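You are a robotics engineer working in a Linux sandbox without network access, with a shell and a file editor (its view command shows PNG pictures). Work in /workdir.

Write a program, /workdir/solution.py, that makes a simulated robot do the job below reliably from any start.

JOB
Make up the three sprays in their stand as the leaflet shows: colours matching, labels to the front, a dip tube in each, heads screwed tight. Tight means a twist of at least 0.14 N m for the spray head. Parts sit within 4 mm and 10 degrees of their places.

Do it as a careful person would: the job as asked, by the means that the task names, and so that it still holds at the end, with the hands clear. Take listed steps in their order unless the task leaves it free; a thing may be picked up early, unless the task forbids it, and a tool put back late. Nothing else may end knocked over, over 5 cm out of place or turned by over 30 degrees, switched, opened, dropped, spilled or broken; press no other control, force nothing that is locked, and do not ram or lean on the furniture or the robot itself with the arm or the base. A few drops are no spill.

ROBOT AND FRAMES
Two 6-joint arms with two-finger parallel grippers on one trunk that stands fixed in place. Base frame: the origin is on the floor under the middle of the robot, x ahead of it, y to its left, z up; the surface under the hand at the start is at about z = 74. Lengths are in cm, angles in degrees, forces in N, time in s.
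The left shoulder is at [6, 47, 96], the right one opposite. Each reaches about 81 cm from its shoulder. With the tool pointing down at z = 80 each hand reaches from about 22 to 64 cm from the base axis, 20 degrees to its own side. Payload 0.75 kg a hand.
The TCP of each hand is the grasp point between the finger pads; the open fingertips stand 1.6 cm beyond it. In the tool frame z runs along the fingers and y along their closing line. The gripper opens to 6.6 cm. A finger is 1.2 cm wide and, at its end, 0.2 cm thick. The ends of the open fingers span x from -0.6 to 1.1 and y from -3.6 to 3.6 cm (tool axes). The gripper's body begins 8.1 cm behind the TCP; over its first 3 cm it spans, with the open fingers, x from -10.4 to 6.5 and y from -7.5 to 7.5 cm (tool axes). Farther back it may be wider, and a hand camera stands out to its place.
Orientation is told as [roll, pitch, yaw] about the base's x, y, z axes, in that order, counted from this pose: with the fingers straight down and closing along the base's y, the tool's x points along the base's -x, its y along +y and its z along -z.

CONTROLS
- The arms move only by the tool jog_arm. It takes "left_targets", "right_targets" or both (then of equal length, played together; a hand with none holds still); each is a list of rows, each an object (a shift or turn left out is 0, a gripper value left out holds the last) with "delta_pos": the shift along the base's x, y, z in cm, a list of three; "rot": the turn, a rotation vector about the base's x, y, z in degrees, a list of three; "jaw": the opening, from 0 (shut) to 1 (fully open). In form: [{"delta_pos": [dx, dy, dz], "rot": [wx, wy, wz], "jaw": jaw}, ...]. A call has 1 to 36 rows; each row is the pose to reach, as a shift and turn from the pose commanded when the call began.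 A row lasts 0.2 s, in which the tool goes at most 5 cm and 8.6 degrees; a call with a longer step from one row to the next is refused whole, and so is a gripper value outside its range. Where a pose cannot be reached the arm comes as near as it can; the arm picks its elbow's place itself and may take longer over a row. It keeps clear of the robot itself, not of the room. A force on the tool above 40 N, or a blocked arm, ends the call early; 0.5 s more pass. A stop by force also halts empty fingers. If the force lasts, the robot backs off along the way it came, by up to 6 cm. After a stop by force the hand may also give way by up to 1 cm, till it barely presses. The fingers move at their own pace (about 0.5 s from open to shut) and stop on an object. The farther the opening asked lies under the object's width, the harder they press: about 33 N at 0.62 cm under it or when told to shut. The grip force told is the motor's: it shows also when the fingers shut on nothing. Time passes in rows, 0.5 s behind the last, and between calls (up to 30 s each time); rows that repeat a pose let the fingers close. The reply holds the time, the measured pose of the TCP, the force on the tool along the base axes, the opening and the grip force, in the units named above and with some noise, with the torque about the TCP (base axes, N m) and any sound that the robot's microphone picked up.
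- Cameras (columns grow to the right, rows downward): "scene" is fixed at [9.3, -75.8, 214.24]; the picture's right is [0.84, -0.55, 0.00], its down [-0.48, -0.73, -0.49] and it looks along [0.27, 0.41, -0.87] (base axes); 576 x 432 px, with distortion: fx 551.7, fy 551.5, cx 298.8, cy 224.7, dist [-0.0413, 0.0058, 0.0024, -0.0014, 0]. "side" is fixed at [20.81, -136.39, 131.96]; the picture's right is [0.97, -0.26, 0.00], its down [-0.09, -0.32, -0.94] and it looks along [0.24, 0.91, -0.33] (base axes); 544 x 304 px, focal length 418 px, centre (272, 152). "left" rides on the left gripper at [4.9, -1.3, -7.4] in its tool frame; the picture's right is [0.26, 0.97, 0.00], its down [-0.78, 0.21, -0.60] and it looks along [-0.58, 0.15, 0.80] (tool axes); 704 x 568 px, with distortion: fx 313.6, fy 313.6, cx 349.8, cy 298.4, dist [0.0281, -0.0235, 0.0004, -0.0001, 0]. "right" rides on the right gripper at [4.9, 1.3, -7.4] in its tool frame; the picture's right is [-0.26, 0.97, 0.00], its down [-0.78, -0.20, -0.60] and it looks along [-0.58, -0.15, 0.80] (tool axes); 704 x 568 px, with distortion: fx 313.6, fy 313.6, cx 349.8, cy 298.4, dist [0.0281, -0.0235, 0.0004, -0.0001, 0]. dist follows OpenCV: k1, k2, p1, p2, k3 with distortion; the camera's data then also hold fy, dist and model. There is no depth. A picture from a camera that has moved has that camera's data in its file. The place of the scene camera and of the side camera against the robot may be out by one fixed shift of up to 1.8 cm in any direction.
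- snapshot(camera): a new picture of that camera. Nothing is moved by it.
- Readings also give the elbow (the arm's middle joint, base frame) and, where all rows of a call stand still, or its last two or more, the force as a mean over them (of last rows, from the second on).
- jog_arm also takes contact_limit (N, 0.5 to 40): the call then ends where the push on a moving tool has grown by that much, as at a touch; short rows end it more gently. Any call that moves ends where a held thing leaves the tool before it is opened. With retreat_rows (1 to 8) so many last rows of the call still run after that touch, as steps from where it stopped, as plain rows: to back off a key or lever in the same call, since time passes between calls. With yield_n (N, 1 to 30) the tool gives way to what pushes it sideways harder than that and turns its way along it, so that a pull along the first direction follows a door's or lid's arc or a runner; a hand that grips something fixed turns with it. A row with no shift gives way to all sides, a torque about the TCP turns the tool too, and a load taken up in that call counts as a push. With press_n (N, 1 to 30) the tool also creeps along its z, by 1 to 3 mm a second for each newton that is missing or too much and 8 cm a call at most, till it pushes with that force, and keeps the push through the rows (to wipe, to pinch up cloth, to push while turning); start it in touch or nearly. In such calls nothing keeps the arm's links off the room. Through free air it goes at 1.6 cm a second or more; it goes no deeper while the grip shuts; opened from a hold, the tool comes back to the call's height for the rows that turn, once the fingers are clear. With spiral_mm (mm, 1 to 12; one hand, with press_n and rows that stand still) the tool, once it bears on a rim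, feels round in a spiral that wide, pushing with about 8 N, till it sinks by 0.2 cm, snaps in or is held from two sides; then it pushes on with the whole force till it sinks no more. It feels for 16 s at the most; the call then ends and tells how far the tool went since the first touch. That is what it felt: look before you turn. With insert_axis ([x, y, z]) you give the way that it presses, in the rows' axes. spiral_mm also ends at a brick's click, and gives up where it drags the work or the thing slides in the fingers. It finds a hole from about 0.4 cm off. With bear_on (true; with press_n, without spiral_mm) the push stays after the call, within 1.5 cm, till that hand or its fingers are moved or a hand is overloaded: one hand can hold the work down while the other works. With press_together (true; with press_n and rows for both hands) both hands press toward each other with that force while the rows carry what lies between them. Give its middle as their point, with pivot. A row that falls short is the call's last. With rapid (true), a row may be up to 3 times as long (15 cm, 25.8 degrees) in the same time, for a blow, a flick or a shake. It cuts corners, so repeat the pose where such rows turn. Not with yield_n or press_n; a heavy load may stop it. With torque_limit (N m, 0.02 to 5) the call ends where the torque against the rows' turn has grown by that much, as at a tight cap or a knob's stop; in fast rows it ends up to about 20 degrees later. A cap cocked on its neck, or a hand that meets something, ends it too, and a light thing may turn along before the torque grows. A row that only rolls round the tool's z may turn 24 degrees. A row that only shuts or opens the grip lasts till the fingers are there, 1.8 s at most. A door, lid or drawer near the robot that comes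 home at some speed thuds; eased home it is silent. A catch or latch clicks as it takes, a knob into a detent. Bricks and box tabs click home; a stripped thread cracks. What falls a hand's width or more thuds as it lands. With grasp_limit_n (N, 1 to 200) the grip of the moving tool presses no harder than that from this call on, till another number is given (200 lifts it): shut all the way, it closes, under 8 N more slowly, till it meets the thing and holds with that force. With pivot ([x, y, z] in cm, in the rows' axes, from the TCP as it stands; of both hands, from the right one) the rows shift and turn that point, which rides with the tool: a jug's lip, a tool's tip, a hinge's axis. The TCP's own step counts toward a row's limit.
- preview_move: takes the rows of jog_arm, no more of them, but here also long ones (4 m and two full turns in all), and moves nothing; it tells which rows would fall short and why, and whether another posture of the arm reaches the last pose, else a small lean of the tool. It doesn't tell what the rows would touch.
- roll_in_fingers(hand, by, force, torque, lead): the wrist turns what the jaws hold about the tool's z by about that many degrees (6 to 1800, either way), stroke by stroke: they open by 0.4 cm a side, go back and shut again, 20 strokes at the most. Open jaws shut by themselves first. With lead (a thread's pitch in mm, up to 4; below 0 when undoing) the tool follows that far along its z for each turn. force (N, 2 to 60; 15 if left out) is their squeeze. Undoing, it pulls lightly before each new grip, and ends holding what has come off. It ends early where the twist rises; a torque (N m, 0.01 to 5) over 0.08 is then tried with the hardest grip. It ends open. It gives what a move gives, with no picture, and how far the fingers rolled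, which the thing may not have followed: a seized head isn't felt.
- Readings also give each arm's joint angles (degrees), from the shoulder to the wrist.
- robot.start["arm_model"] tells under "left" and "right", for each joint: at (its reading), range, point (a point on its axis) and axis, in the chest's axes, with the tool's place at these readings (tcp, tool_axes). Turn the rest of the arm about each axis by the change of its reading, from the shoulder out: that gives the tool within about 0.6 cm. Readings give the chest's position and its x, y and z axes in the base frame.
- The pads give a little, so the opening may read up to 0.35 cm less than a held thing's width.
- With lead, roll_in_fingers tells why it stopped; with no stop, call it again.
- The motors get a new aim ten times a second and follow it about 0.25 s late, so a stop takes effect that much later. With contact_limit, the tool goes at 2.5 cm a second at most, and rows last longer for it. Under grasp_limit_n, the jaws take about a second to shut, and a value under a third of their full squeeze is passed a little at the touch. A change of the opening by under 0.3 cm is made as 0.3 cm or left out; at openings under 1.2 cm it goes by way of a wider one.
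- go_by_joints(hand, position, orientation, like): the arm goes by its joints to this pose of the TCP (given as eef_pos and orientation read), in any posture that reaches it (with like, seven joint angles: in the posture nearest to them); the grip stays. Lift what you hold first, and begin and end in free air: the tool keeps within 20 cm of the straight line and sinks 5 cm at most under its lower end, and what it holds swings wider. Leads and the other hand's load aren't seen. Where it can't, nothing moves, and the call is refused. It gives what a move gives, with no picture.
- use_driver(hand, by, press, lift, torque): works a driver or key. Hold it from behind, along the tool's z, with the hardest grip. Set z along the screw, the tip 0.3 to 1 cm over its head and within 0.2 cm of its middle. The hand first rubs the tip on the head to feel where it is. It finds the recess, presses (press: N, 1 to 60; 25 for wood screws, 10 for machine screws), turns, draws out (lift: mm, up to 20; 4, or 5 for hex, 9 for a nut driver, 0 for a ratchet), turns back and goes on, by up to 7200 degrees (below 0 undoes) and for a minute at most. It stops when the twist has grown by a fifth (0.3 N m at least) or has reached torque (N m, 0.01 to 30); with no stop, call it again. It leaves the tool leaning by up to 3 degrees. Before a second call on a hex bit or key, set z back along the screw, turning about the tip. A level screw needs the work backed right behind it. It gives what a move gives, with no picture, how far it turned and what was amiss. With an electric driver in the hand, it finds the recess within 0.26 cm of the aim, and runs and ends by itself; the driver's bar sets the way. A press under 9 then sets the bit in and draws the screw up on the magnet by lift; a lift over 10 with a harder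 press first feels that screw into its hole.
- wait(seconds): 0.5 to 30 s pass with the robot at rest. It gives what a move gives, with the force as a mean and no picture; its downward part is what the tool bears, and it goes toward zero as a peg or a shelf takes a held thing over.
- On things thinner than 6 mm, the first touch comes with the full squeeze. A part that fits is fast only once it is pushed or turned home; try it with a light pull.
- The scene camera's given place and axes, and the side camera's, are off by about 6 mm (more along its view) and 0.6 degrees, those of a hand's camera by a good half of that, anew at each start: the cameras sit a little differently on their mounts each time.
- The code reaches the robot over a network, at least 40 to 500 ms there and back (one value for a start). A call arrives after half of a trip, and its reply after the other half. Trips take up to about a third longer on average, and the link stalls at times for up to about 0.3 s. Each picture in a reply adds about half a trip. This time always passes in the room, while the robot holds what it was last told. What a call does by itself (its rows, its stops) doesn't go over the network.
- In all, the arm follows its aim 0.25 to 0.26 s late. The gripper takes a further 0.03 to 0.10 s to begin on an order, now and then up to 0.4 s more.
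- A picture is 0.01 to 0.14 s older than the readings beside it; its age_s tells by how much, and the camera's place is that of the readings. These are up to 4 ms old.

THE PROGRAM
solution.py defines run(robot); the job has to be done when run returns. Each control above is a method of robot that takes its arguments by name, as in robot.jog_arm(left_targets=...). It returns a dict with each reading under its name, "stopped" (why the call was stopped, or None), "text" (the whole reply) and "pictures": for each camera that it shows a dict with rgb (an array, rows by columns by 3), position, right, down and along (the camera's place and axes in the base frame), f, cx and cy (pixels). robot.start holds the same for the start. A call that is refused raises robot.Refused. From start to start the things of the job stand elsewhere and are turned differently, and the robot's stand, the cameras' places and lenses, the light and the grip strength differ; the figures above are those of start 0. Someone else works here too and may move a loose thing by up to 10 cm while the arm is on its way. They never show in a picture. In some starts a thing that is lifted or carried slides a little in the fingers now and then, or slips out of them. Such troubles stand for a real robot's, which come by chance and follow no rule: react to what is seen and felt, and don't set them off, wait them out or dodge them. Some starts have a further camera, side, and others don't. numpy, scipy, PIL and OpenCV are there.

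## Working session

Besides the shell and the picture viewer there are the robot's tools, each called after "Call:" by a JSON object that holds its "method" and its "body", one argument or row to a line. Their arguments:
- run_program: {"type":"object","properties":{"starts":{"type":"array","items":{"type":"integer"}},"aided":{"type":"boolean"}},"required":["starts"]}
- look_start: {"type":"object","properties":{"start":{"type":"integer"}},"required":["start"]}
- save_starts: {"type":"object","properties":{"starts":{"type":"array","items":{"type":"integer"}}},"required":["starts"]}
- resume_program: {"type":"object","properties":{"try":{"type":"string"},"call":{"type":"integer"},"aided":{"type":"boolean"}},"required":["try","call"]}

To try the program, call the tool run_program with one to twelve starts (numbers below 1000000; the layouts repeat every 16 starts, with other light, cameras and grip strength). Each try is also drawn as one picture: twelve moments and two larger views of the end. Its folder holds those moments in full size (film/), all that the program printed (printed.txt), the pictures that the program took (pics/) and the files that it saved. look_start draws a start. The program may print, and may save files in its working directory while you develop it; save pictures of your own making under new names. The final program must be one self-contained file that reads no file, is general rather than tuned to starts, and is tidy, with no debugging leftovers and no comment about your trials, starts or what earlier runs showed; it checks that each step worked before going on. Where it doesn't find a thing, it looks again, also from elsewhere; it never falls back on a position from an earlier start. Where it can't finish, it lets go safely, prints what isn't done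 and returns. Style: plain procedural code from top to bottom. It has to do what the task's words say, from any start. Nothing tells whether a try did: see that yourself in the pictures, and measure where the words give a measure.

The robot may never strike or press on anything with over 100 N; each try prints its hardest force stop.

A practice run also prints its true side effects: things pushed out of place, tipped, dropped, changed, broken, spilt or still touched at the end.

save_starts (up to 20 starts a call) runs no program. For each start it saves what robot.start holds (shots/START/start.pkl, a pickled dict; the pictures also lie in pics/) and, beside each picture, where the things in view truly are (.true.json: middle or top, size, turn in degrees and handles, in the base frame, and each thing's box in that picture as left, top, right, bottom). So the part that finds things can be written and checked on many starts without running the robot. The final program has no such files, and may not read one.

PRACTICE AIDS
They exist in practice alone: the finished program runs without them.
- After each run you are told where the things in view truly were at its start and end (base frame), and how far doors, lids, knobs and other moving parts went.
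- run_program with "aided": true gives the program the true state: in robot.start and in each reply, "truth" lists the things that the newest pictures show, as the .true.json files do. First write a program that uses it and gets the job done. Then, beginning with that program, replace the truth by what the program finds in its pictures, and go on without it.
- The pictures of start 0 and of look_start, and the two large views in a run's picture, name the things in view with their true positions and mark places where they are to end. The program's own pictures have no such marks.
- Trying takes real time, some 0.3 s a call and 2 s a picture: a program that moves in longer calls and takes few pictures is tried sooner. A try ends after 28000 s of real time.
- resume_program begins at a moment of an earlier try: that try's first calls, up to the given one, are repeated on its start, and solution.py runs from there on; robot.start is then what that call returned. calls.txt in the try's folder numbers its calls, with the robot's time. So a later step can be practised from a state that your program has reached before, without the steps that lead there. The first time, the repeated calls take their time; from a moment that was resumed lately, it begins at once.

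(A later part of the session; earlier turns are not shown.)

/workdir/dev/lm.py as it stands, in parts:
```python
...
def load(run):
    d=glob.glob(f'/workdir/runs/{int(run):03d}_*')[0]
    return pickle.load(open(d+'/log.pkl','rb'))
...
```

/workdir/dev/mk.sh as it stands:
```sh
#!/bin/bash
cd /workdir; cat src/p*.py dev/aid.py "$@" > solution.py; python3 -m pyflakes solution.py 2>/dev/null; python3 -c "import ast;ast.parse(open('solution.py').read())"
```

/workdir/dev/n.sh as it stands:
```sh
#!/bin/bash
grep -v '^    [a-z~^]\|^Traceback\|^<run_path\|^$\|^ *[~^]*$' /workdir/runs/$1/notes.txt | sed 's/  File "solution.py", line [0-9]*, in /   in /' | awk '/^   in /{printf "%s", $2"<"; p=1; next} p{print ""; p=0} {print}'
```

View /workdir/runs/031_start230/film.png

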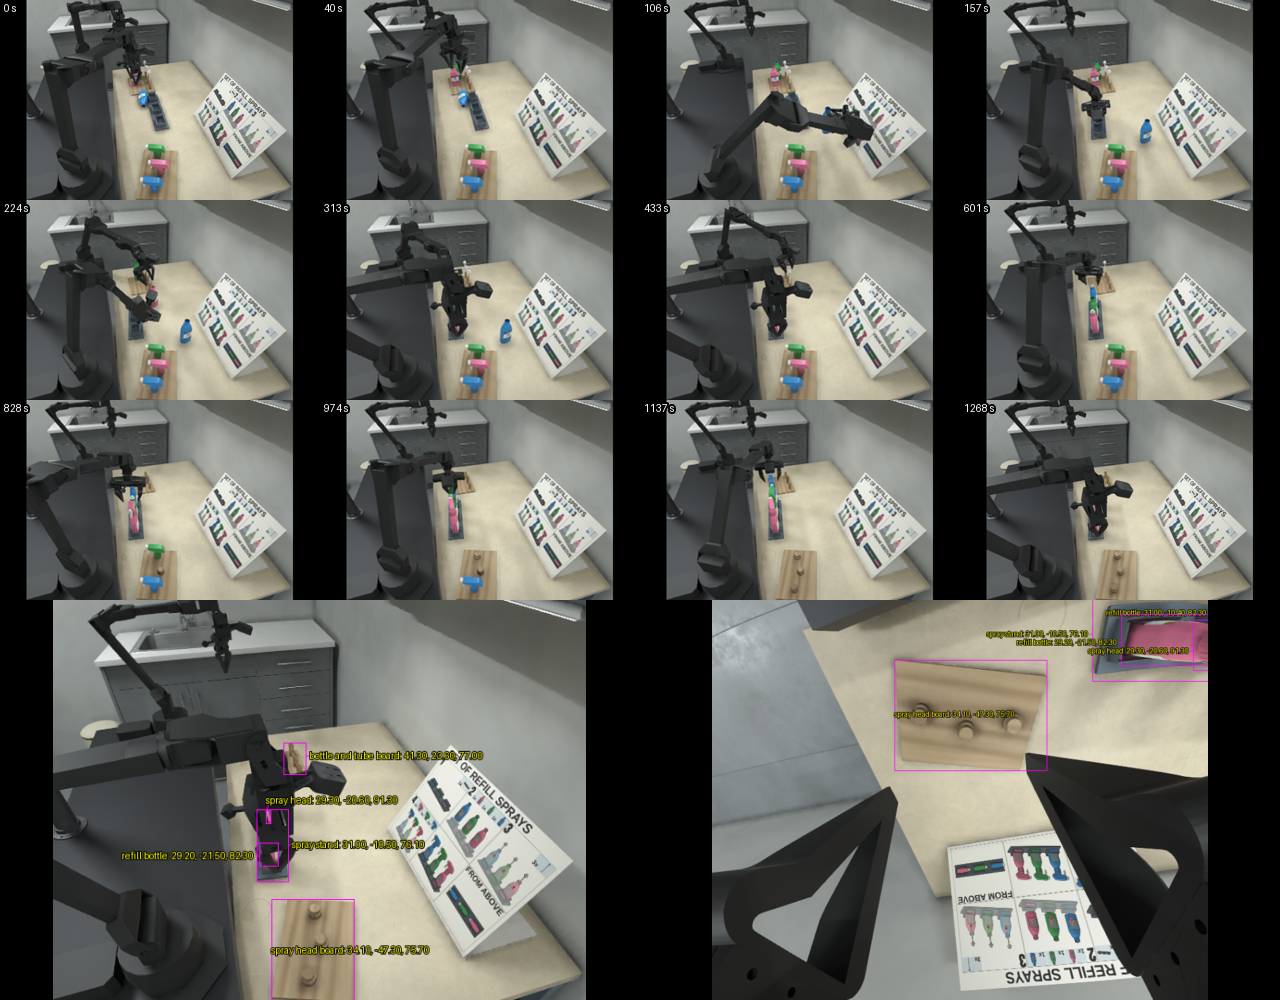

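Call:
{"method": "run_program", "body": {
  "starts": [1001,2019,3044,4053,5078,6090,7003,8012,9005,10014,11007,12008]
}}

```text
start 1001: the program ran to its end; ended at 1311 s after 862 calls; force stops 0; side effects: none; picture: runs/032_start1001/film.png
truly, at the start (base frame, cm): spray stand middle [43.2, -25.0, 76.1], turned 151.0 degrees; refill bottle middle [41.0, 1.8, 81.9], turned 25.0 degrees; dip tube middle [53.8, 16.3, 82.0], turned 85.0 degrees; refill bottle middle [44.8, 30.6, 75.9], turned -8.0 degrees; dip tube middle [53.1, 8.8, 82.0], turned 85.0 degrees; refill bottle middle [31.0, -0.8, 75.9], turned -88.0 degrees; dip tube middle [52.8, 1.6, 82.0], turned 85.0 degrees; spray head middle [37.7, -58.5, 79.7], turned 21.0 degrees; spray head middle [32.2, -44.3, 79.7], turned 21.0 degrees; spray head middle [36.9, -50.7, 79.7], turned 21.0 degrees
truly, at the end (base frame, cm): spray stand middle [38.3, -13.1, 76.1], turned 121.0 degrees; refill bottle middle [44.0, -22.7, 82.3], turned 115.0 degrees; dip tube middle [38.4, -13.1, 83.4], turned -72.0 degrees; refill bottle middle [38.3, -13.1, 82.3], turned 115.0 degrees; dip tube middle [43.9, -22.7, 83.4], turned -78.0 degrees; refill bottle middle [32.6, -3.4, 82.3], turned 115.0 degrees; dip tube middle [32.5, -3.4, 83.4], turned 39.0 degrees; spray head middle [44.4, -23.4, 91.3], turned 121.0 degrees; spray head middle [38.7, -13.8, 91.3], turned 119.0 degrees; spray head middle [32.9, -4.2, 91.3], turned 113.0 degrees; spray head board middle [36.6, -50.7, 75.7], turned -69.0 degrees
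Trouble: the pink bottle is not where it was
The three sprays are made up.

start 2019: the program ran to its end; ended at 1317 s after 815 calls; force stops 0; side effects: none; picture: runs/032_start2019/film.png
truly, at the start (base frame, cm): spray stand middle [50.1, -2.8, 76.1], turned -87.0 degrees; refill bottle middle [47.3, 18.3, 81.9], turned -62.0 degrees; dip tube middle [50.4, 35.7, 82.0], turned 100.0 degrees; refill bottle middle [29.3, 43.6, 75.9], turned 47.0 degrees; dip tube middle [51.8, 28.3, 82.0], turned 100.0 degrees; refill bottle middle [42.7, 26.8, 81.9], turned 15.0 degrees; dip tube middle [53.3, 21.2, 82.0], turned 100.0 degrees; spray head middle [52.6, -48.5, 79.7], turned 25.0 degrees; spray head middle [46.2, -34.7, 79.7], turned 25.0 degrees; spray head middle [51.2, -40.8, 79.7], turned 25.0 degrees; bottle and tube board middle [46.5, 27.5, 77.0], turned -80.0 degrees
truly, at the end (base frame, cm): spray stand middle [32.9, -10.9, 76.1], turned -92.0 degrees; refill bottle middle [33.2, 0.4, 82.3], turned -97.0 degrees; refill bottle middle [32.9, -10.8, 82.3], turned -97.0 degrees; dip tube middle [32.9, -10.9, 83.4], turned 82.0 degrees; refill bottle middle [32.6, -22.0, 82.3], turned -97.0 degrees; dip tube middle [32.7, -22.0, 83.4], turned 82.0 degrees; spray head middle [33.3, 1.2, 91.3], turned -92.0 degrees; spray head middle [33.0, -9.9, 91.3], turned -97.0 degrees; spray head middle [32.7, -21.2, 91.3], turned -98.0 degrees; spray head board middle [51.0, -40.8, 75.7], turned -65.0 degrees; bottle and tube board middle [46.8, 27.2, 77.0], turned -80.0 degrees
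The three sprays are made up.

start 3044: the program ran to its end; ended at 1413 s after 715 calls; force stops 0; side effects: none; picture: runs/032_start3044/film.png
truly, at the start (base frame, cm): spray stand middle [53.0, 9.2, 76.1], turned 11.0 degrees; refill bottle middle [47.7, 21.5, 81.9], turned 0.0 degrees; dip tube middle [53.9, 38.4, 82.0], turned 90.0 degrees; refill bottle middle [40.7, 40.7, 81.9], turned 88.0 degrees; dip tube middle [53.9, 30.9, 82.0], turned 90.0 degrees; refill bottle middle [47.6, 28.7, 81.9], turned 59.0 degrees; dip tube middle [54.2, 23.7, 82.0], turned 90.0 degrees; spray head middle [51.0, -39.7, 79.7], turned 26.0 degrees; spray head middle [44.4, -26.0, 79.7], turned 26.0 degrees; spray head middle [49.5, -32.0, 79.7], turned 26.0 degrees; bottle and tube board middle [48.5, 31.0, 77.0], turned -90.0 degrees; spray head board middle [49.3, -32.0, 75.7], turned -64.0 degrees
truly, at the end (base frame, cm): spray stand middle [33.9, -5.8, 76.1], turned 94.0 degrees; refill bottle middle [34.7, -17.0, 82.3], turned 88.0 degrees; dip tube middle [33.2, 5.5, 83.4], turned 101.0 degrees; refill bottle middle [33.9, -5.8, 82.3], turned 88.0 degrees; dip tube middle [33.9, -5.7, 83.4], turned 88.0 degrees; refill bottle middle [33.1, 5.4, 82.3], turned 89.0 degrees; dip tube middle [34.7, -17.1, 83.4], turned -70.0 degrees; spray head middle [34.7, -17.8, 91.3], turned 92.0 degrees; spray head middle [33.9, -6.6, 91.3], turned 91.0 degrees; spray head middle [33.2, 4.5, 91.3], turned 93.0 degrees; spray head board middle [49.2, -32.1, 75.7], turned -64.0 degrees; bottle and tube board middle [48.5, 31.0, 77.0], turned -90.0 degrees
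The three sprays are made up.

start 4053: the program ran to its end; ended at 1311 s after 799 calls; force stops 0; side effects: none; picture: runs/032_start4053/film.png
truly, at the start (base frame, cm): spray stand middle [48.7, -3.9, 76.1], turned -82.0 degrees; refill bottle middle [27.2, 19.2, 75.9], turned -90.0 degrees; dip tube middle [47.2, 33.9, 82.0], turned 100.0 degrees; refill bottle middle [40.4, 36.4, 81.9], turned 161.0 degrees; dip tube middle [48.6, 26.5, 82.0], turned 100.0 degrees; refill bottle middle [42.9, 24.2, 81.9], turned -176.0 degrees; dip tube middle [50.1, 19.4, 82.0], turned 100.0 degrees; spray head middle [50.0, -45.4, 79.7], turned -3.0 degrees; spray head middle [50.9, -30.2, 79.7], turned -3.0 degrees; spray head middle [52.5, -37.9, 79.7], turned -3.0 degrees; bottle and tube board middle [43.2, 25.7, 77.0], turned -80.0 degrees; spray head board middle [52.3, -37.9, 75.7], turned -93.0 degrees
truly, at the end (base frame, cm): spray stand middle [35.2, -10.7, 76.1], turned -86.0 degrees; refill bottle middle [34.4, 0.5, 82.3], turned -91.0 degrees; dip tube middle [34.4, 0.5, 83.4], turned 49.0 degrees; refill bottle middle [35.2, -10.6, 82.3], turned -92.0 degrees; dip tube middle [35.2, -10.6, 83.4], turned -100.0 degrees; refill bottle middle [36.0, -21.8, 82.3], turned -92.0 degrees; dip tube middle [36.0, -21.7, 83.4], turned 126.0 degrees; spray head middle [34.4, 1.4, 91.3], turned -90.0 degrees; spray head middle [35.2, -9.8, 91.3], turned -90.0 degrees; spray head middle [36.0, -20.9, 91.3], turned -87.0 degrees; bottle and tube board middle [43.3, 25.6, 77.0], turned -80.0 degrees; spray head board middle [52.3, -37.9, 75.7], turned -93.0 degrees
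Trouble: the blue bottle is not where it was
The three sprays are made up.

start 5078: the program ran to its end; ended at 1167 s after 824 calls; force stops 0; side effects: none; picture: runs/032_start5078/film.png
truly, at the start (base frame, cm): spray stand middle [44.3, -8.1, 76.1], turned -94.0 degrees; refill bottle middle [38.9, 3.8, 76.3], turned 169.0 degrees; dip tube middle [47.1, 30.7, 82.0], turned 88.0 degrees; refill bottle middle [41.0, 30.8, 81.9], turned 31.0 degrees; dip tube middle [46.8, 23.2, 82.0], turned 88.0 degrees; refill bottle middle [37.6, 23.7, 81.9], turned 3.0 degrees; dip tube middle [46.7, 16.0, 82.0], turned 88.0 degrees; spray head middle [29.8, -53.7, 79.7], turned -21.0 degrees; spray head middle [35.2, -39.5, 79.7], turned -21.0 degrees; spray head middle [34.4, -47.3, 79.7], turned -21.0 degrees
truly, at the end (base frame, cm): spray stand middle [32.5, -12.0, 76.1], turned -99.0 degrees; refill bottle middle [34.2, -1.0, 82.3], turned -105.0 degrees; dip tube middle [34.2, -1.0, 83.4], turned -8.0 degrees; refill bottle middle [32.6, -11.9, 82.3], turned -105.0 degrees; dip tube middle [32.6, -11.9, 83.4], turned 30.0 degrees; refill bottle middle [30.8, -23.1, 82.3], turned -104.0 degrees; dip tube middle [30.8, -23.2, 83.4], turned 97.0 degrees; spray head middle [34.4, -0.1, 91.3], turned -101.0 degrees; spray head middle [32.7, -11.1, 91.3], turned -99.0 degrees; spray head middle [31.0, -22.3, 91.3], turned -101.0 degrees; spray head board middle [34.2, -47.3, 75.7], turned -111.0 degrees; bottle and tube board middle [41.4, 23.6, 77.0], turned -92.0 degrees
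Trouble: the stand is not where it was
The three sprays are made up.

start 6090: the program ran to its end; ended at 801 s after 545 calls; force stops 0; side effects: none; picture: runs/032_start6090/film.png
truly, at the start (base frame, cm): spray stand middle [49.5, -0.4, 76.1], turned -84.0 degrees; refill bottle middle [28.8, 13.5, 75.9], turned -74.0 degrees; dip tube middle [48.2, 38.4, 82.0], turned 95.0 degrees; refill bottle middle [39.4, 41.5, 81.9], turned 119.0 degrees; dip tube middle [48.8, 31.0, 82.0], turned 95.0 degrees; refill bottle middle [44.2, 32.2, 81.9], turned 93.0 degrees; dip tube middle [49.6, 23.8, 82.0], turned 95.0 degrees; spray head middle [45.0, -43.1, 79.7], turned 26.0 degrees; spray head middle [38.4, -29.4, 79.7], turned 26.0 degrees; spray head middle [43.5, -35.4, 79.7], turned 26.0 degrees; bottle and tube board middle [43.4, 30.7, 77.0], turned -85.0 degrees; spray head board middle [43.4, -35.5, 75.7], turned -64.0 degrees
truly, at the end (base frame, cm): spray stand middle [41.2, -8.6, 76.1], turned -45.0 degrees; refill bottle middle [38.7, 17.5, 77.0], turned 116.0 degrees; dip tube middle [48.2, 38.4, 82.0], turned 95.0 degrees; refill bottle middle [41.3, -8.6, 82.3], turned -45.0 degrees; dip tube middle [48.8, 31.0, 82.0], turned 95.0 degrees; refill bottle middle [49.2, -16.6, 82.3], turned -43.0 degrees; dip tube middle [49.6, 23.8, 82.0], turned 95.0 degrees; spray head middle [45.0, -43.1, 79.7], turned 26.0 degrees; spray head middle [38.4, -29.4, 79.7], turned 26.0 degrees; spray head middle [43.5, -35.4, 79.7], turned 26.0 degrees; spray head board middle [43.4, -35.5, 75.7], turned -64.0 degrees; bottle and tube board middle [43.4, 30.7, 77.0], turned -85.0 degrees
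Trouble: the left hand was stopped on its way
Trouble: no hand can bring the blue bottle to its place
Trouble: no hand can bring the blue bottle to its place
Trouble: no hand can bring the blue bottle to its place
Trouble: no hand can bring the blue bottle to its place
Trouble: no hand can bring the blue bottle to its place
Trouble: no hand can bring the blue bottle to its place
Trouble: no hand can bring the blue bottle to its place
Trouble: no hand can bring the blue bottle to its place
Trouble: no hand can bring the blue bottle to its place
Trouble: no hand can bring the blue bottle to its place
Not done: the blue bottle is not in its pocket with its label to the front; the blue bottle has no dip tube; the blue head is not screwed tight; the green bottle has no dip tube; the green head is not screwed tight; the pink bottle has no dip tube; the pink head is not screwed tight.

start 7003: the program ran to its end; ended at 1079 s after 717 calls; force stops 0; side effects: none; picture: runs/032_start7003/film.png
truly, at the start (base frame, cm): spray stand middle [45.7, -6.4, 76.1], turned 38.0 degrees; refill bottle middle [34.1, 15.3, 81.9], turned -40.0 degrees; dip tube middle [40.4, 30.5, 82.0], turned 93.0 degrees; refill bottle middle [29.0, 32.4, 81.9], turned 128.0 degrees; dip tube middle [40.8, 23.0, 82.0], turned 93.0 degrees; refill bottle middle [31.6, 22.7, 81.9], turned 8.0 degrees; dip tube middle [41.4, 15.8, 82.0], turned 93.0 degrees; spray head middle [39.0, -43.2, 79.7], turned -21.0 degrees; spray head middle [44.4, -29.0, 79.7], turned -21.0 degrees; spray head middle [43.5, -36.8, 79.7], turned -21.0 degrees; spray head board middle [43.4, -36.8, 75.7], turned -111.0 degrees; bottle and tube board middle [35.4, 22.9, 77.0], turned -87.0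 degrees
truly, at the end (base frame, cm): spray stand middle [30.6, -13.0, 76.1], turned 82.0 degrees; refill bottle middle [29.0, -24.0, 82.3], turned 76.0 degrees; dip tube middle [32.2, -1.9, 83.4], turned 162.0 degrees; refill bottle middle [30.6, -12.9, 82.3], turned 76.0 degrees; dip tube middle [30.6, -12.9, 83.4], turned -84.0 degrees; refill bottle middle [32.2, -1.9, 82.3], turned 76.0 degrees; dip tube middle [28.9, -24.1, 83.4], turned -75.0 degrees; spray head middle [28.8, -24.9, 91.3], turned 79.0 degrees; spray head middle [30.4, -13.8, 91.3], turned 80.0 degrees; spray head middle [32.1, -2.7, 91.3], turned 83.0 degrees; spray head board middle [43.2, -36.9, 75.7], turned -111.0 degrees; bottle and tube board middle [35.4, 22.9, 77.0], turned -87.0 degrees
The three sprays are made up.

start 8012: the program ran to its end; ended at 1118 s after 731 calls; force stops 0; side effects: none; picture: runs/032_start8012/film.png
truly, at the start (base frame, cm): spray stand middle [47.4, -6.4, 76.1], turned -94.0 degrees; refill bottle middle [47.0, 16.2, 81.9], turned -116.0 degrees; dip tube middle [53.6, 32.1, 82.0], turned 86.0 degrees; refill bottle middle [40.7, 33.4, 81.9], turned 2.0 degrees; dip tube middle [53.0, 24.6, 82.0], turned 86.0 degrees; refill bottle middle [43.9, 25.3, 81.9], turned 1.0 degrees; dip tube middle [52.8, 17.3, 82.0], turned 86.0 degrees; spray head middle [36.4, -46.1, 79.7], turned -8.0 degrees; spray head middle [38.5, -31.1, 79.7], turned -8.0 degrees; spray head middle [39.4, -38.9, 79.7], turned -8.0 degrees; spray head board middle [39.3, -38.9, 75.7], turned -98.0 degrees
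truly, at the end (base frame, cm): spray stand middle [28.4, -9.5, 76.1], turned -96.0 degrees; refill bottle middle [29.5, 1.7, 82.3], turned -101.0 degrees; refill bottle middle [28.4, -9.5, 82.3], turned -101.0 degrees; dip tube middle [29.4, 1.7, 83.4], turned -6.0 degrees; refill bottle middle [27.3, -20.5, 82.3], turned -102.0 degrees; dip tube middle [27.4, -20.5, 83.4], turned 98.0 degrees; spray head middle [29.6, 2.6, 91.3], turned -94.0 degrees; spray head middle [28.5, -8.6, 91.3], turned -97.0 degrees; spray head middle [27.4, -19.7, 91.3], turned -96.0 degrees; spray head board middle [39.2, -38.9, 75.7], turned -98.0 degrees; bottle and tube board middle [47.6, 25.1, 77.0], turned -94.0 degrees
The three sprays are made up.

start 9005: the program ran to its end; ended at 1087 s after 709 calls; force stops 0; side effects: none; picture: runs/032_start9005/film.png
truly, at the start (base frame, cm): spray stand middle [42.4, -6.0, 76.1], turned -94.0 degrees; refill bottle middle [35.2, 15.4, 81.9], turned -95.0 degrees; dip tube middle [47.1, 31.2, 82.0], turned 86.0 degrees; refill bottle middle [40.0, 34.9, 81.9], turned 140.0 degrees; dip tube middle [46.6, 23.7, 82.0], turned 86.0 degrees; refill bottle middle [37.4, 24.5, 81.9], turned 1.0 degrees; dip tube middle [46.3, 16.5, 82.0], turned 86.0 degrees; spray head middle [37.8, -47.1, 79.7], turned 17.0 degrees; spray head middle [33.5, -32.5, 79.7], turned 17.0 degrees; spray head middle [37.6, -39.2, 79.7], turned 17.0 degrees; bottle and tube board middle [41.2, 24.2, 77.0], turned -94.0 degrees; spray head board middle [37.4, -39.2, 75.7], turned -73.0 degrees
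truly, at the end (base frame, cm): spray stand middle [29.8, -8.1, 76.1], turned -67.0 degrees; refill bottle middle [25.4, 2.3, 82.3], turned -73.0 degrees; dip tube middle [25.3, 2.2, 83.4], turned -66.0 degrees; refill bottle middle [29.8, -8.0, 82.3], turned -72.0 degrees; dip tube middle [29.7, -8.0, 83.4], turned -45.0 degrees; refill bottle middle [34.1, -18.4, 82.3], turned -73.0 degrees; dip tube middle [34.1, -18.4, 83.4], turned 163.0 degrees; spray head middle [25.1, 3.1, 91.3], turned -69.0 degrees; spray head middle [29.4, -7.2, 91.3], turned -68.0 degrees; spray head middle [33.8, -17.6, 91.3], turned -67.0 degrees; spray head board middle [37.4, -39.2, 75.7], turned -74.0 degrees; bottle and tube board middle [41.2, 24.2, 77.0], turned -94.0 degrees; spray leaflet middle [65.1, -44.3, 87.3], turned -100.0 degrees
Trouble: the stand is not where it was
The three sprays are made up.

start 10014: the program ran to its end; ended at 1202 s after 810 calls; force stops 0; side effects: none; picture: runs/032_start10014/film.png
truly, at the start (base frame, cm): spray stand middle [45.7, -2.3, 76.1], turned 14.0 degrees; refill bottle middle [35.3, 19.7, 81.9], turned -13.0 degrees; dip tube middle [42.7, 35.8, 82.0], turned 97.0 degrees; refill bottle middle [31.1, 38.4, 81.9], turned -157.0 degrees; dip tube middle [43.6, 28.3, 82.0], turned 97.0 degrees; refill bottle middle [33.1, 31.0, 81.9], turned 98.0 degrees; dip tube middle [44.7, 21.1, 82.0], turned 97.0 degrees; spray head middle [39.6, -39.1, 79.7], turned 18.0 degrees; spray head middle [34.9, -24.6, 79.7], turned 18.0 degrees; spray head middle [39.2, -31.2, 79.7], turned 18.0 degrees; bottle and tube board middle [38.2, 27.8, 77.0], turned -83.0 degrees; spray head board middle [39.0, -31.3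, 75.7], turned -72.0 degrees
truly, at the end (base frame, cm): spray stand middle [39.7, -10.5, 76.1], turned -32.0 degrees; refill bottle middle [30.1, -4.5, 82.3], turned -38.0 degrees; dip tube middle [30.2, -4.5, 83.4], turned 31.0 degrees; refill bottle middle [39.6, -10.5, 82.3], turned -38.0 degrees; dip tube middle [39.5, -10.5, 83.4], turned 1.0 degrees; refill bottle middle [49.2, -16.5, 82.3], turned -38.0 degrees; dip tube middle [49.1, -16.5, 83.4], turned 58.0 degrees; spray head middle [29.4, -4.0, 91.3], turned -35.0 degrees; spray head middle [38.9, -10.0, 91.3], turned -36.0 degrees; spray head middle [48.5, -16.1, 91.3], turned -32.0 degrees; spray head board middle [38.9, -31.7, 75.7], turned -73.0 degrees; bottle and tube board middle [38.2, 27.8, 77.0], turned -83.0 degrees
Trouble: the stand is not where it was pulled to
The three sprays are made up.

start 11007: the program ran to its end; ended at 1078 s after 689 calls; force stops 0; side effects: none; picture: runs/032_start11007/film.png
truly, at the start (base frame, cm): spray stand middle [42.5, -7.4, 76.1], turned -97.0 degrees; refill bottle middle [33.2, 13.5, 81.9], turned -127.0 degrees; dip tube middle [47.3, 30.1, 82.0], turned 83.0 degrees; refill bottle middle [41.2, 33.0, 81.9], turned 173.0 degrees; dip tube middle [46.4, 22.7, 82.0], turned 83.0 degrees; refill bottle middle [39.3, 23.7, 81.9], turned -59.0 degrees; dip tube middle [45.8, 15.5, 82.0], turned 83.0 degrees; spray head middle [32.6, -51.6, 79.7], turned -9.0 degrees; spray head middle [35.0, -36.6, 79.7], turned -9.0 degrees; spray head middle [35.8, -44.4, 79.7], turned -9.0 degrees; bottle and tube board middle [41.1, 23.4, 77.0], turned -97.0 degrees; spray head board middle [35.6, -44.4, 75.7], turned -99.0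 degrees; spray leaflet middle [62.2, -39.3, 87.3], turned -106.0 degrees
truly, at the end (base frame, cm): spray stand middle [28.9, -9.6, 76.1], turned -103.0 degrees; refill bottle middle [31.4, 1.4, 82.3], turned -109.0 degrees; dip tube middle [31.4, 1.4, 83.4], turned -112.0 degrees; refill bottle middle [28.9, -9.6, 82.3], turned -109.0 degrees; dip tube middle [28.9, -9.4, 83.4], turned 62.0 degrees; refill bottle middle [26.3, -20.6, 82.3], turned -109.0 degrees; dip tube middle [26.2, -20.6, 83.4], turned 57.0 degrees; spray head middle [31.6, 2.2, 91.3], turned -104.0 degrees; spray head middle [29.1, -8.7, 91.3], turned -105.0 degrees; spray head middle [26.6, -19.8, 91.3], turned -106.0 degrees; spray head board middle [35.6, -44.4, 75.7], turned -99.0 degrees; spray leaflet middle [62.2, -39.3, 87.3], turned -106.0 degrees; bottle and tube board middle [41.1, 23.4, 77.0], turned -97.0 degrees
The three sprays are made up.

start 12008: the program ran to its end; ended at 1124 s after 738 calls; force stops 0; side effects: none; picture: runs/032_start12008/film.png
truly, at the start (base frame, cm): spray stand middle [51.4, -4.4, 76.1], turned -82.0 degrees; refill bottle middle [45.4, 18.7, 81.9], turned 12.0 degrees; dip tube middle [51.4, 33.4, 82.0], turned 96.0 degrees; refill bottle middle [38.5, 34.8, 81.9], turned -2.0 degrees; dip tube middle [52.2, 25.9, 82.0], turned 96.0 degrees; refill bottle middle [46.5, 31.5, 81.9], turned -68.0 degrees; dip tube middle [53.3, 18.8, 82.0], turned 96.0 degrees; spray head middle [41.9, -43.6, 79.7], turned -16.0 degrees; spray head middle [46.1, -29.0, 79.7], turned -16.0 degrees; spray head middle [46.0, -36.9, 79.7], turned -16.0 degrees; bottle and tube board middle [46.8, 25.5, 77.0], turned -84.0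 degrees; spray head board middle [45.8, -36.8, 75.7], turned -106.0 degrees
truly, at the end (base frame, cm): spray stand middle [41.8, -9.6, 76.1], turned -44.0 degrees; refill bottle middle [33.7, -1.9, 82.3], turned -49.0 degrees; refill bottle middle [41.7, -9.5, 82.3], turned -49.0 degrees; refill bottle middle [49.9, -17.3, 82.3], turned -49.0 degrees; dip tube middle [49.9, -17.4, 83.4], turned 26.0 degrees; spray head middle [33.1, -1.3, 91.3], turned -45.0 degrees; spray head middle [41.1, -8.9, 91.3], turned -49.0 degrees; spray head middle [49.3, -16.7, 91.3], turned -44.0 degrees; spray head board middle [45.8, -36.9, 75.7], turned -106.0 degrees; bottle and tube board middle [46.8, 25.5, 77.0], turned -84.0 degrees
Trouble: the stand is not where it was
The three sprays are made up.
```

View /workdir/runs/032_start6090/film.png

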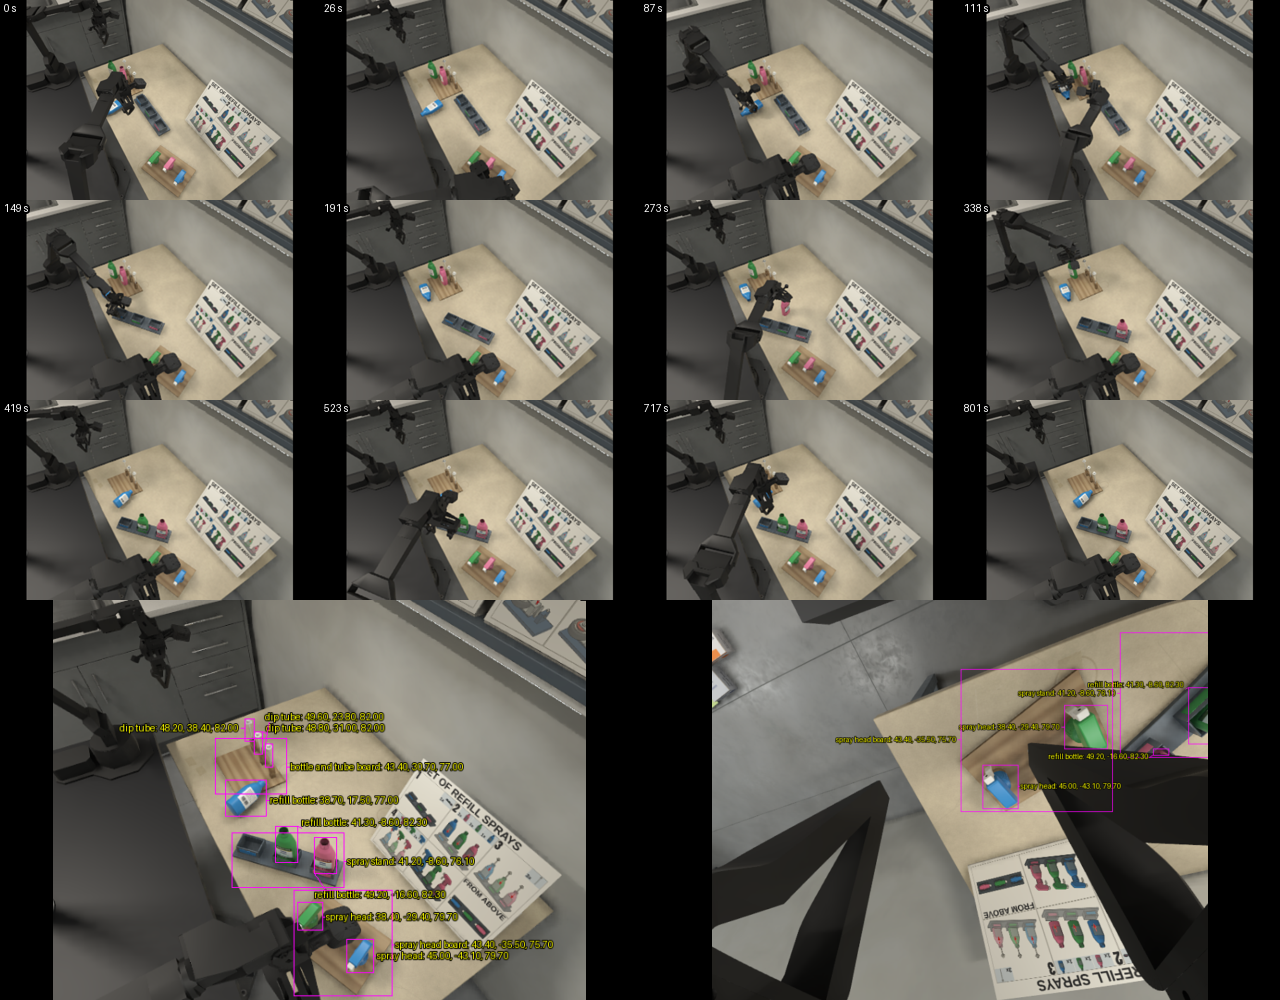

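```bash
cd /workdir && cp -r src src_w14b && dev/mk.sh
```

```text
(no output)
```

Call:
{"method": "run_program", "body": {
  "starts": [6090],
  "aided": true
}}

```text
start 6090: the program ran to its end; ended at 1240 s after 856 calls; force stops 0; side effects: none; picture: runs/033_start6090/film.png
truly, at the start (base frame, cm): spray stand middle [49.5, -0.4, 76.1], turned -84.0 degrees; refill bottle middle [28.8, 13.5, 75.9], turned -74.0 degrees; dip tube middle [48.2, 38.4, 82.0], turned 95.0 degrees; refill bottle middle [39.4, 41.5, 81.9], turned 119.0 degrees; dip tube middle [48.8, 31.0, 82.0], turned 95.0 degrees; refill bottle middle [44.2, 32.2, 81.9], turned 93.0 degrees; dip tube middle [49.6, 23.8, 82.0], turned 95.0 degrees; spray head middle [45.0, -43.1, 79.7], turned 26.0 degrees; spray head middle [38.4, -29.4, 79.7], turned 26.0 degrees; spray head middle [43.5, -35.4, 79.7], turned 26.0 degrees; bottle and tube board middle [43.4, 30.7, 77.0], turned -85.0 degrees; spray head board middle [43.4, -35.5, 75.7], turned -64.0 degrees
truly, at the end (base frame, cm): spray stand middle [42.4, -9.5, 76.1], turned -47.0 degrees; refill bottle middle [34.6, -1.3, 82.3], turned -52.0 degrees; refill bottle middle [42.3, -9.5, 82.3], turned -52.0 degrees; refill bottle middle [50.1, -17.7, 82.3], turned -52.0 degrees; dip tube middle [50.0, -17.6, 83.4], turned 22.0 degrees; spray head middle [34.1, -0.7, 91.3], turned -51.0 degrees; spray head middle [41.8, -8.9, 91.3], turned -49.0 degrees; spray head middle [49.5, -17.1, 91.3], turned -46.0 degrees; spray head board middle [43.3, -35.5, 75.7], turned -64.0 degrees; bottle and tube board middle [43.5, 30.7, 77.0], turned -85.0 degrees
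The three sprays are made up.
end t1240 cpu153 calls856 pics217
```

```bash
cd /workdir && awk '$2>365 && $2<450' runs/032_start6090/calls.txt | tr '\n' ';'; echo; ls runs/032_start6090/pics | grep png | tr '\n' ' '; echo; cat runs/032_start6090/pics/006_left.json; dev/n.sh 033_start6090 | grep -E "carry|pull |TROUBLE" | head -12
```

```text
242 366.3 s wait;243 366.4 s snapshot;244 368.6 s jog_arm;245 369.6 s wait;246 369.8 s snapshot;247 371.2 s wait;248 371.3 s snapshot;249 373.4 s jog_arm;250 374.4 s jog_arm;251 375.4 s jog_arm;252 376.5 s wait;253 376.6 s snapshot;254 378.1 s wait;255 378.1 s snapshot;256 380.0 s jog_arm;257 381.4 s jog_arm;258 382.4 s jog_arm;259 383.6 s wait;260 383.7 s snapshot;261 390.1 s jog_arm;262 393.0 s jog_arm;263 394.1 s wait;264 394.2 s snapshot;265 395.6 s jog_arm;266 396.8 s wait;267 396.9 s snapshot;268 399.4 s jog_arm;269 400.9 s jog_arm;270 402.0 s wait;271 402.1 s snapshot;272 406.8 s jog_arm;273 407.9 s wait;274 409.6 s jog_arm;275 415.7 s jog_arm;276 416.9 s wait;277 417.0 s snapshot;278 419.3 s jog_arm;279 420.5 s wait;280 420.6 s snapshot;281 422.6 s jog_arm;282 423.7 s wait;283 423.8 s snapshot;284 426.3 s jog_arm;285 427.4 s wait;286 427.5 s snapshot;287 430.3 s jog_arm;288 433.4 s jog_arm;289 434.5 s wait;290 434.6 s snapshot;291 437.4 s jog_arm;292 438.5 s wait;293 438.6 s snapshot;294 440.2 s jog_arm;295 441.3 s wait;296 441.4 s snapshot;297 443.2 s jog_arm;298 444.3 s wait;299 444.4 s snapshot;
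000_left.png 000_right.png 000_scene.png 000_side.png 006_left.png 009_left.png 013_left.png 017_left.png 022_right.png 026_right.png 029_right.png 033_right.png 038_left.png 044_left.png 050_left.png 053_left.png 059_left.png 065_left.png 070_left.png 074_left.png 078_right.png 080_left.png 085_right.png 087_left.png 093_left.png 098_left.png 101_left.png 110_left.png 115_right.png 120_right.png 132_right.png 137_left.png 141_left.png 151_left.png 155_left.png 160_left.png 165_left.png 170_left.png 173_left.png 177_right.png 179_left.png 183_right.png 185_left.png 191_left.png 195_right.png 199_right.png 204_right.png 207_right.png 211_left.png 213_right.png 217_left.png 219_right.png 224_left.png 226_right.png 232_left.png 234_right.png 239_left.png 241_right.png 247_left.png 249_right.png 254_right.png 259_left.png 262_left.png 266_left.png 271_left.png 274_right.png 276_left.png 279_right.png 281_left.png 287_right.png 289_left.png 294_left.png 298_left.png 302_left.png 306_left.png 312_left.png 316_left.png 319_left.png 322_left.png 326_right.png 329_right.png 332_right.png 336_right.png 341_left.png 344_left.png 347_left.png 351_left.png 355_right.png 358_right.png 361_right.png 364_right.png 370_left.png 373_left.png 376_left.png 379_left.png 383_right.png 386_right.png 390_right.png 393_right.png 398_left.png 401_left.png 404_left.png 407_left.png 412_right.png 415_right.png 418_right.png 421_right.png 426_left.png 429_left.png 433_left.png 436_left.png 440_right.png 443_right.png 446_right.png 449_right.png 455_left.png 458_left.png 461_left.png 464_left.png 468_right.png 471_right.png 474_right.png 477_right.png 483_left.png 486_left.png 489_left.png 492_left.png 496_right.png 499_right.png 502_right.png 506_right.png 511_left.png 514_left.png 517_left.png 520_left.png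 524_right.png 527_right.png 530_right.png 534_right.png 539_left.png 542_left.png 545_left.png 548_left.png 552_right.png 555_right.png 558_right.png 562_right.png 567_left.png 570_left.png 573_left.png 576_left.png 580_right.png 583_right.png 586_right.png 589_right.png 
{"position": [38.52, 48.79, 116.56], "right": [0.9662, 0.2578, 0.0068], "down": [0.2024, -0.7748, 0.599], "along": [0.1597, -0.5773, -0.8007], "f": 313.6, "cx": 349.8, "cy": 298.4, "fy": 313.6, "dist": [0.0281, -0.0235, 0.0004, -0.0001, 0], "model": "radial", "age_s": 0.091}c27 t36 carry blue bottle left body to None [30. 35.] cost 22.4 tilt 75
c83 t128 pull left 0 9 [50.   -0.69] to [41.69 -1.33] yaw -43 cost 14.0 left 0.0 tilt 8
c98 t158 pull right 1 5 [41.07 -1.95] to [43.14 -9.67] yaw -48 cost 10.4 left 1.0 tilt 8
c116 t187 carry pink bottle left bottle to None [48.  2.] cost 10.7 tilt -22
c151 t234 carry pink bottle right bottle to stand [11.2  0. ] cost 3.4 tilt 22
c187 t282 carry green bottle left bottle to None [48.  2.] cost 10.7 tilt -22
c228 t336 carry green bottle right bottle to stand [0. 0.] cost 3.5 tilt 22
c268 t388 carry blue bottle left bottle to None [40. 10.] cost 10.4 tilt 45
c302 t442 carry blue bottle left bottle to stand [-11.2   0. ] cost 0.3 tilt 8
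c340 t494 carry dip tube 1 left tube to blue bottle [0. 0.] cost 9.8 tilt -22
c376 t542 carry dip tube 1 right tube to pink bottle [0. 0.] cost 1.1 tilt -15
c421 t597 carry dip tube 2 left tube to blue bottle [0. 0.] cost 9.6 tilt -22
```

```bash
cd /workdir && python3 - <<'E'
import cv2,numpy as np,json
d='runs/032_start6090/pics/'
F=['294_left','298_left','302_left','306_left','312_left','319_left']
I=[cv2.putText(cv2.resize(cv2.imread(d+f+'.png'),(600,484)),f,(5,20),0,.6,(0,255,255),2) for f in F]
cv2.imwrite('m.png',np.vstack([np.hstack(I[:3]),np.hstack(I[3:])]))
for f in F: j=json.load(open(d+f+'.json')); print(f,j['position'],j['along'])
E
ls runs/032_start6090/film
```

```text
294_left [41.73, -6.68, 100.83] [-0.1248, 0.0793, -0.989]
298_left [31.31, 10.19, 81.66] [-0.1138, 0.9829, -0.1446]
302_left [31.22, 13.2, 78.37] [-0.1054, 0.9871, -0.1206]
306_left [31.23, 13.19, 82.99] [-0.1068, 0.9868, -0.1215]
312_left [37.74, 48.04, 117.34] [0.1343, -0.5391, -0.8314]
319_left [31.59, 29.61, 115.57] [0.3539, -0.4351, -0.828]
00_0s.png
01_26s.png
02_87s.png
03_111s.png
04_149s.png
05_191s.png
06_273s.png
07_338s.png
08_419s.png
09_523s.png
10_717s.png
11_801s.png
```

View /workdir/m.png

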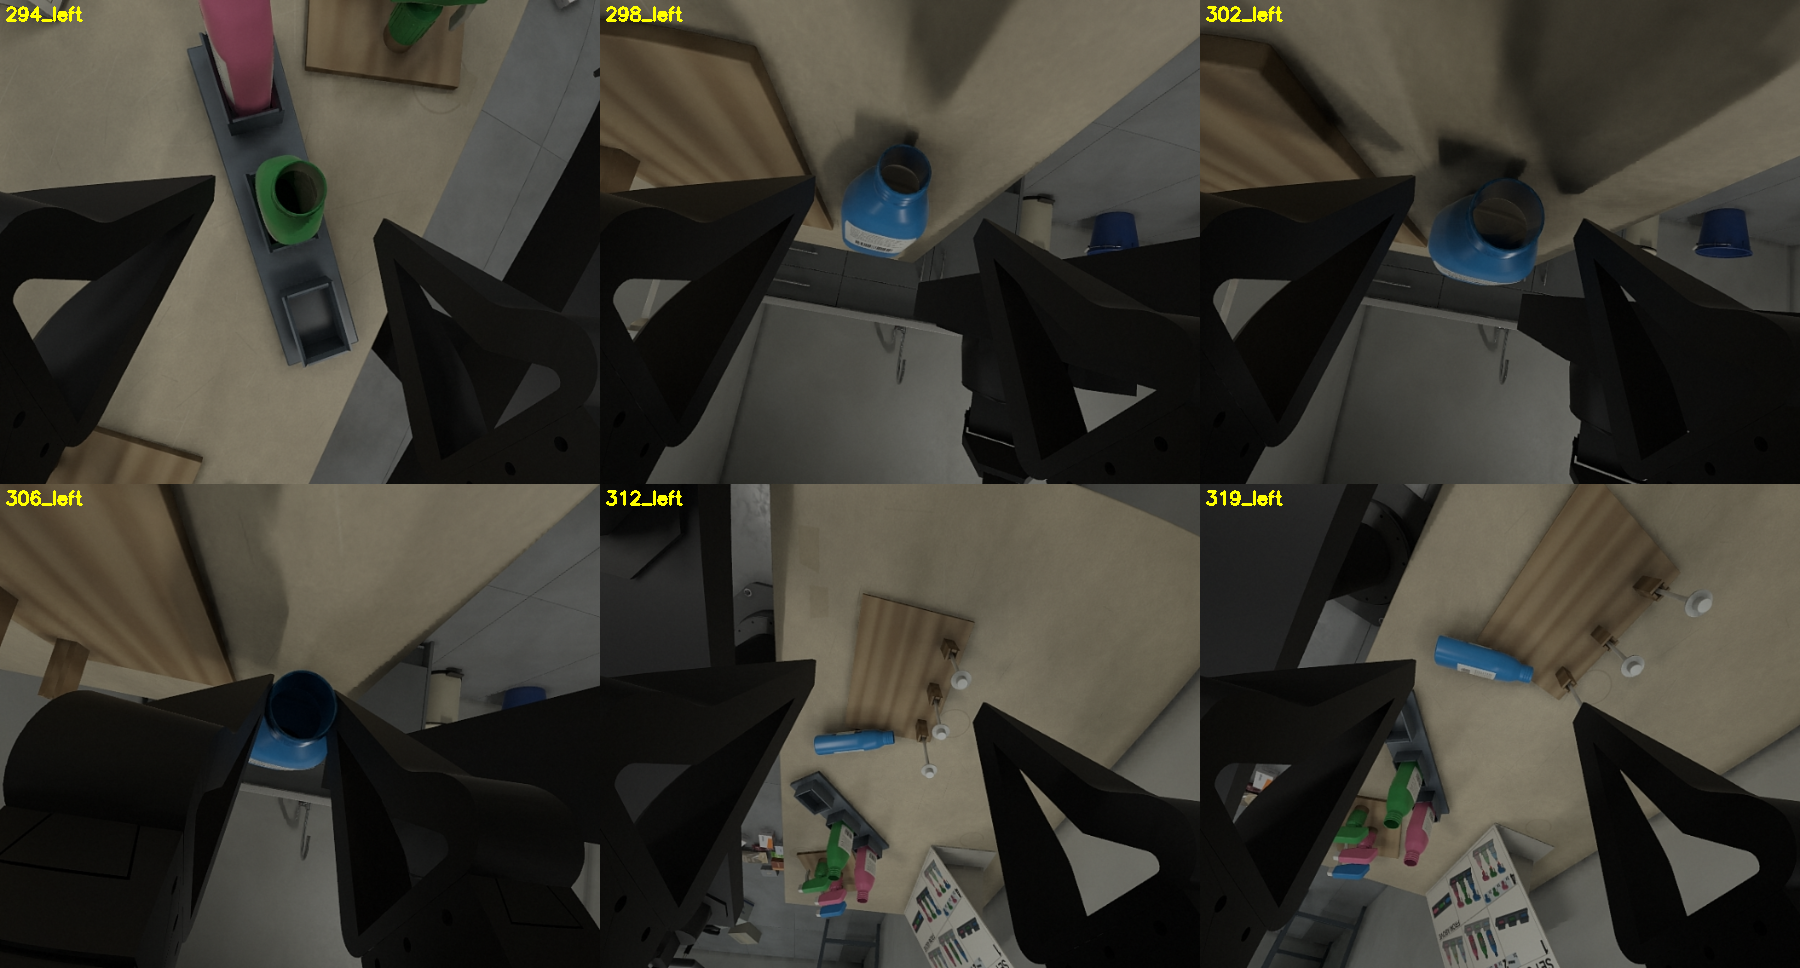

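```bash
cd /workdir && ls -t dev/*.py | head -20; grep -l "RESTS" dev/*.py; grep -n "def best_leg" -A 38 src/p7_handle.py; grep -n '"body"' src/*.py
```

```text
dev/off.py
dev/aid.py
dev/stage2.py
dev/ss.py
dev/lefts.py
dev/final.py
dev/pt.py
dev/hb.py
dev/stage.py
dev/ev.py
dev/eb.py
dev/tb.py
dev/tb2.py
dev/tb0.py
dev/rs.py
dev/alt.py
dev/ml.py
dev/mock.py
dev/_e.py
dev/_t.py
dev/ml.py
310:def best_leg(name, hold, options, keep_off=()):
311-    """The cheapest of options (costs by turn, parent, pose) as a leg: cost, hand, hold, grip, parent and pose."""
312-    costs, parent, pose = min(options, key=lambda option: option[0].min(), default=(np.full((1, 1, 1, 1), np.inf), None, EYE))
313-    turned, hand, side, tilt = np.unravel_index(costs.argmin(), costs.shape)
314-    legs = [(costs.min(), HANDS[hand], hold, grips(hold)[side, tilt], parent, pose @ SIDES[turned])]
315-    if abs(world(name)[2, 1]) > 0.8:
316-        legs.append(plan_lay(name, keep_off))
317-    return min(legs, key=lambda leg: leg[0])
318-
319-
320-def plan_lay(name, keep_off):
321-    """The best leg that takes a lying thing from above and lays it where it is easier to grip for standing it up."""
322-    kind = nodes[name]["kind"]
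323-    hold, next_hold, extra = {"bottle": ("body", "bottle", 10), "tube": ("tube", "tube", 28), "head": ("collar", "collar", 28)}[kind]
324-    first = first_costs(name, hold)
325-    hand, side, tilt = np.unravel_index(first.argmin(), first.shape)
326-    places, grip = box(range(30, 56, 4), range(-40, 41, 4), range(0, 360, 30)), grips(hold)[side, tilt]
327-    poses = turn(2, places[:, 2]) @ shift(0, 7, TABLE - 0.1) @ RESTS[kind][1][0] @ turn(2, 180 * (world(name)[2, 1] < 0))
328-    poses[:, :2, 3] += places[:, :2]
329-    spines = poses[:, None, :3, 3] + poses[:, None, :3, 2] * np.linspace(0, 15, 6)[:, None]
330-    poses = poses[has_room(name, spines, 5.5) & (abs(flat(spines)[..., None] - keep_off) > 5).all((1, 2))]
331-    tools = poses[:, None] @ grips(next_hold)[ACROSS & np.isin(TILTS, (45, 60)) & HOLDS[next_hold]["fits"]]
332-    # Laying a thing once more seldom helps, and only the right hand is sure to reach every bottle.
333-    again = 20 * nodes[name]["laid"]
334-    onward = np.min([effort(other, tools, FIRST_RISE[kind], [name]) + (3 + again) * (other == "left" and kind != "bottle")
335-                     for other in HANDS], (0, 2), initial=np.inf)
336-    middles = poses[:, :3, 3] + 7 * poses[:, :3, 2]
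337-    costs = effort(HANDS[hand], poses @ grip, 4, [name]) + onward + abs(flat(middles - middle(name))) / 15 + brink(middles) / 2
338-    if not len(costs):
339-        return np.inf, HANDS[hand], hold, grip, None, EYE
340-    return first.min() + costs.min() + extra + again, HANDS[hand], hold, grip, None, poses[costs.argmin()]
341-
342-
343-def plan_carry(name, parent, pose):
344-    """The best next leg of a thing's way to its seat: straight there, or to a stop where it can be gripped anew."""
345-    hold = "bottle" if nodes[name]["kind"] == "bottle" else hold_on(name)
346-    first, last = first_costs(name, hold), last_costs(name, hold, parent, pose)
347-    options = [(by_turn(first, last)[:None if hold == "tube" else 1], parent, pose)]
348-    if options[0][0].min() > 7 and np.isfinite(first.min()):
src/p7_handle.py:14:         "body": dict(height=6.3, depth=0.3, width=5.7, gap=OPEN, near=0.2, force=15, fits=ACROSS & (abs(TILTS) >= 75)),
src/p7_handle.py:323:    hold, next_hold, extra = {"bottle": ("body", "bottle", 10), "tube": ("tube", "tube", 28), "head": ("collar", "collar", 28)}[kind]
```

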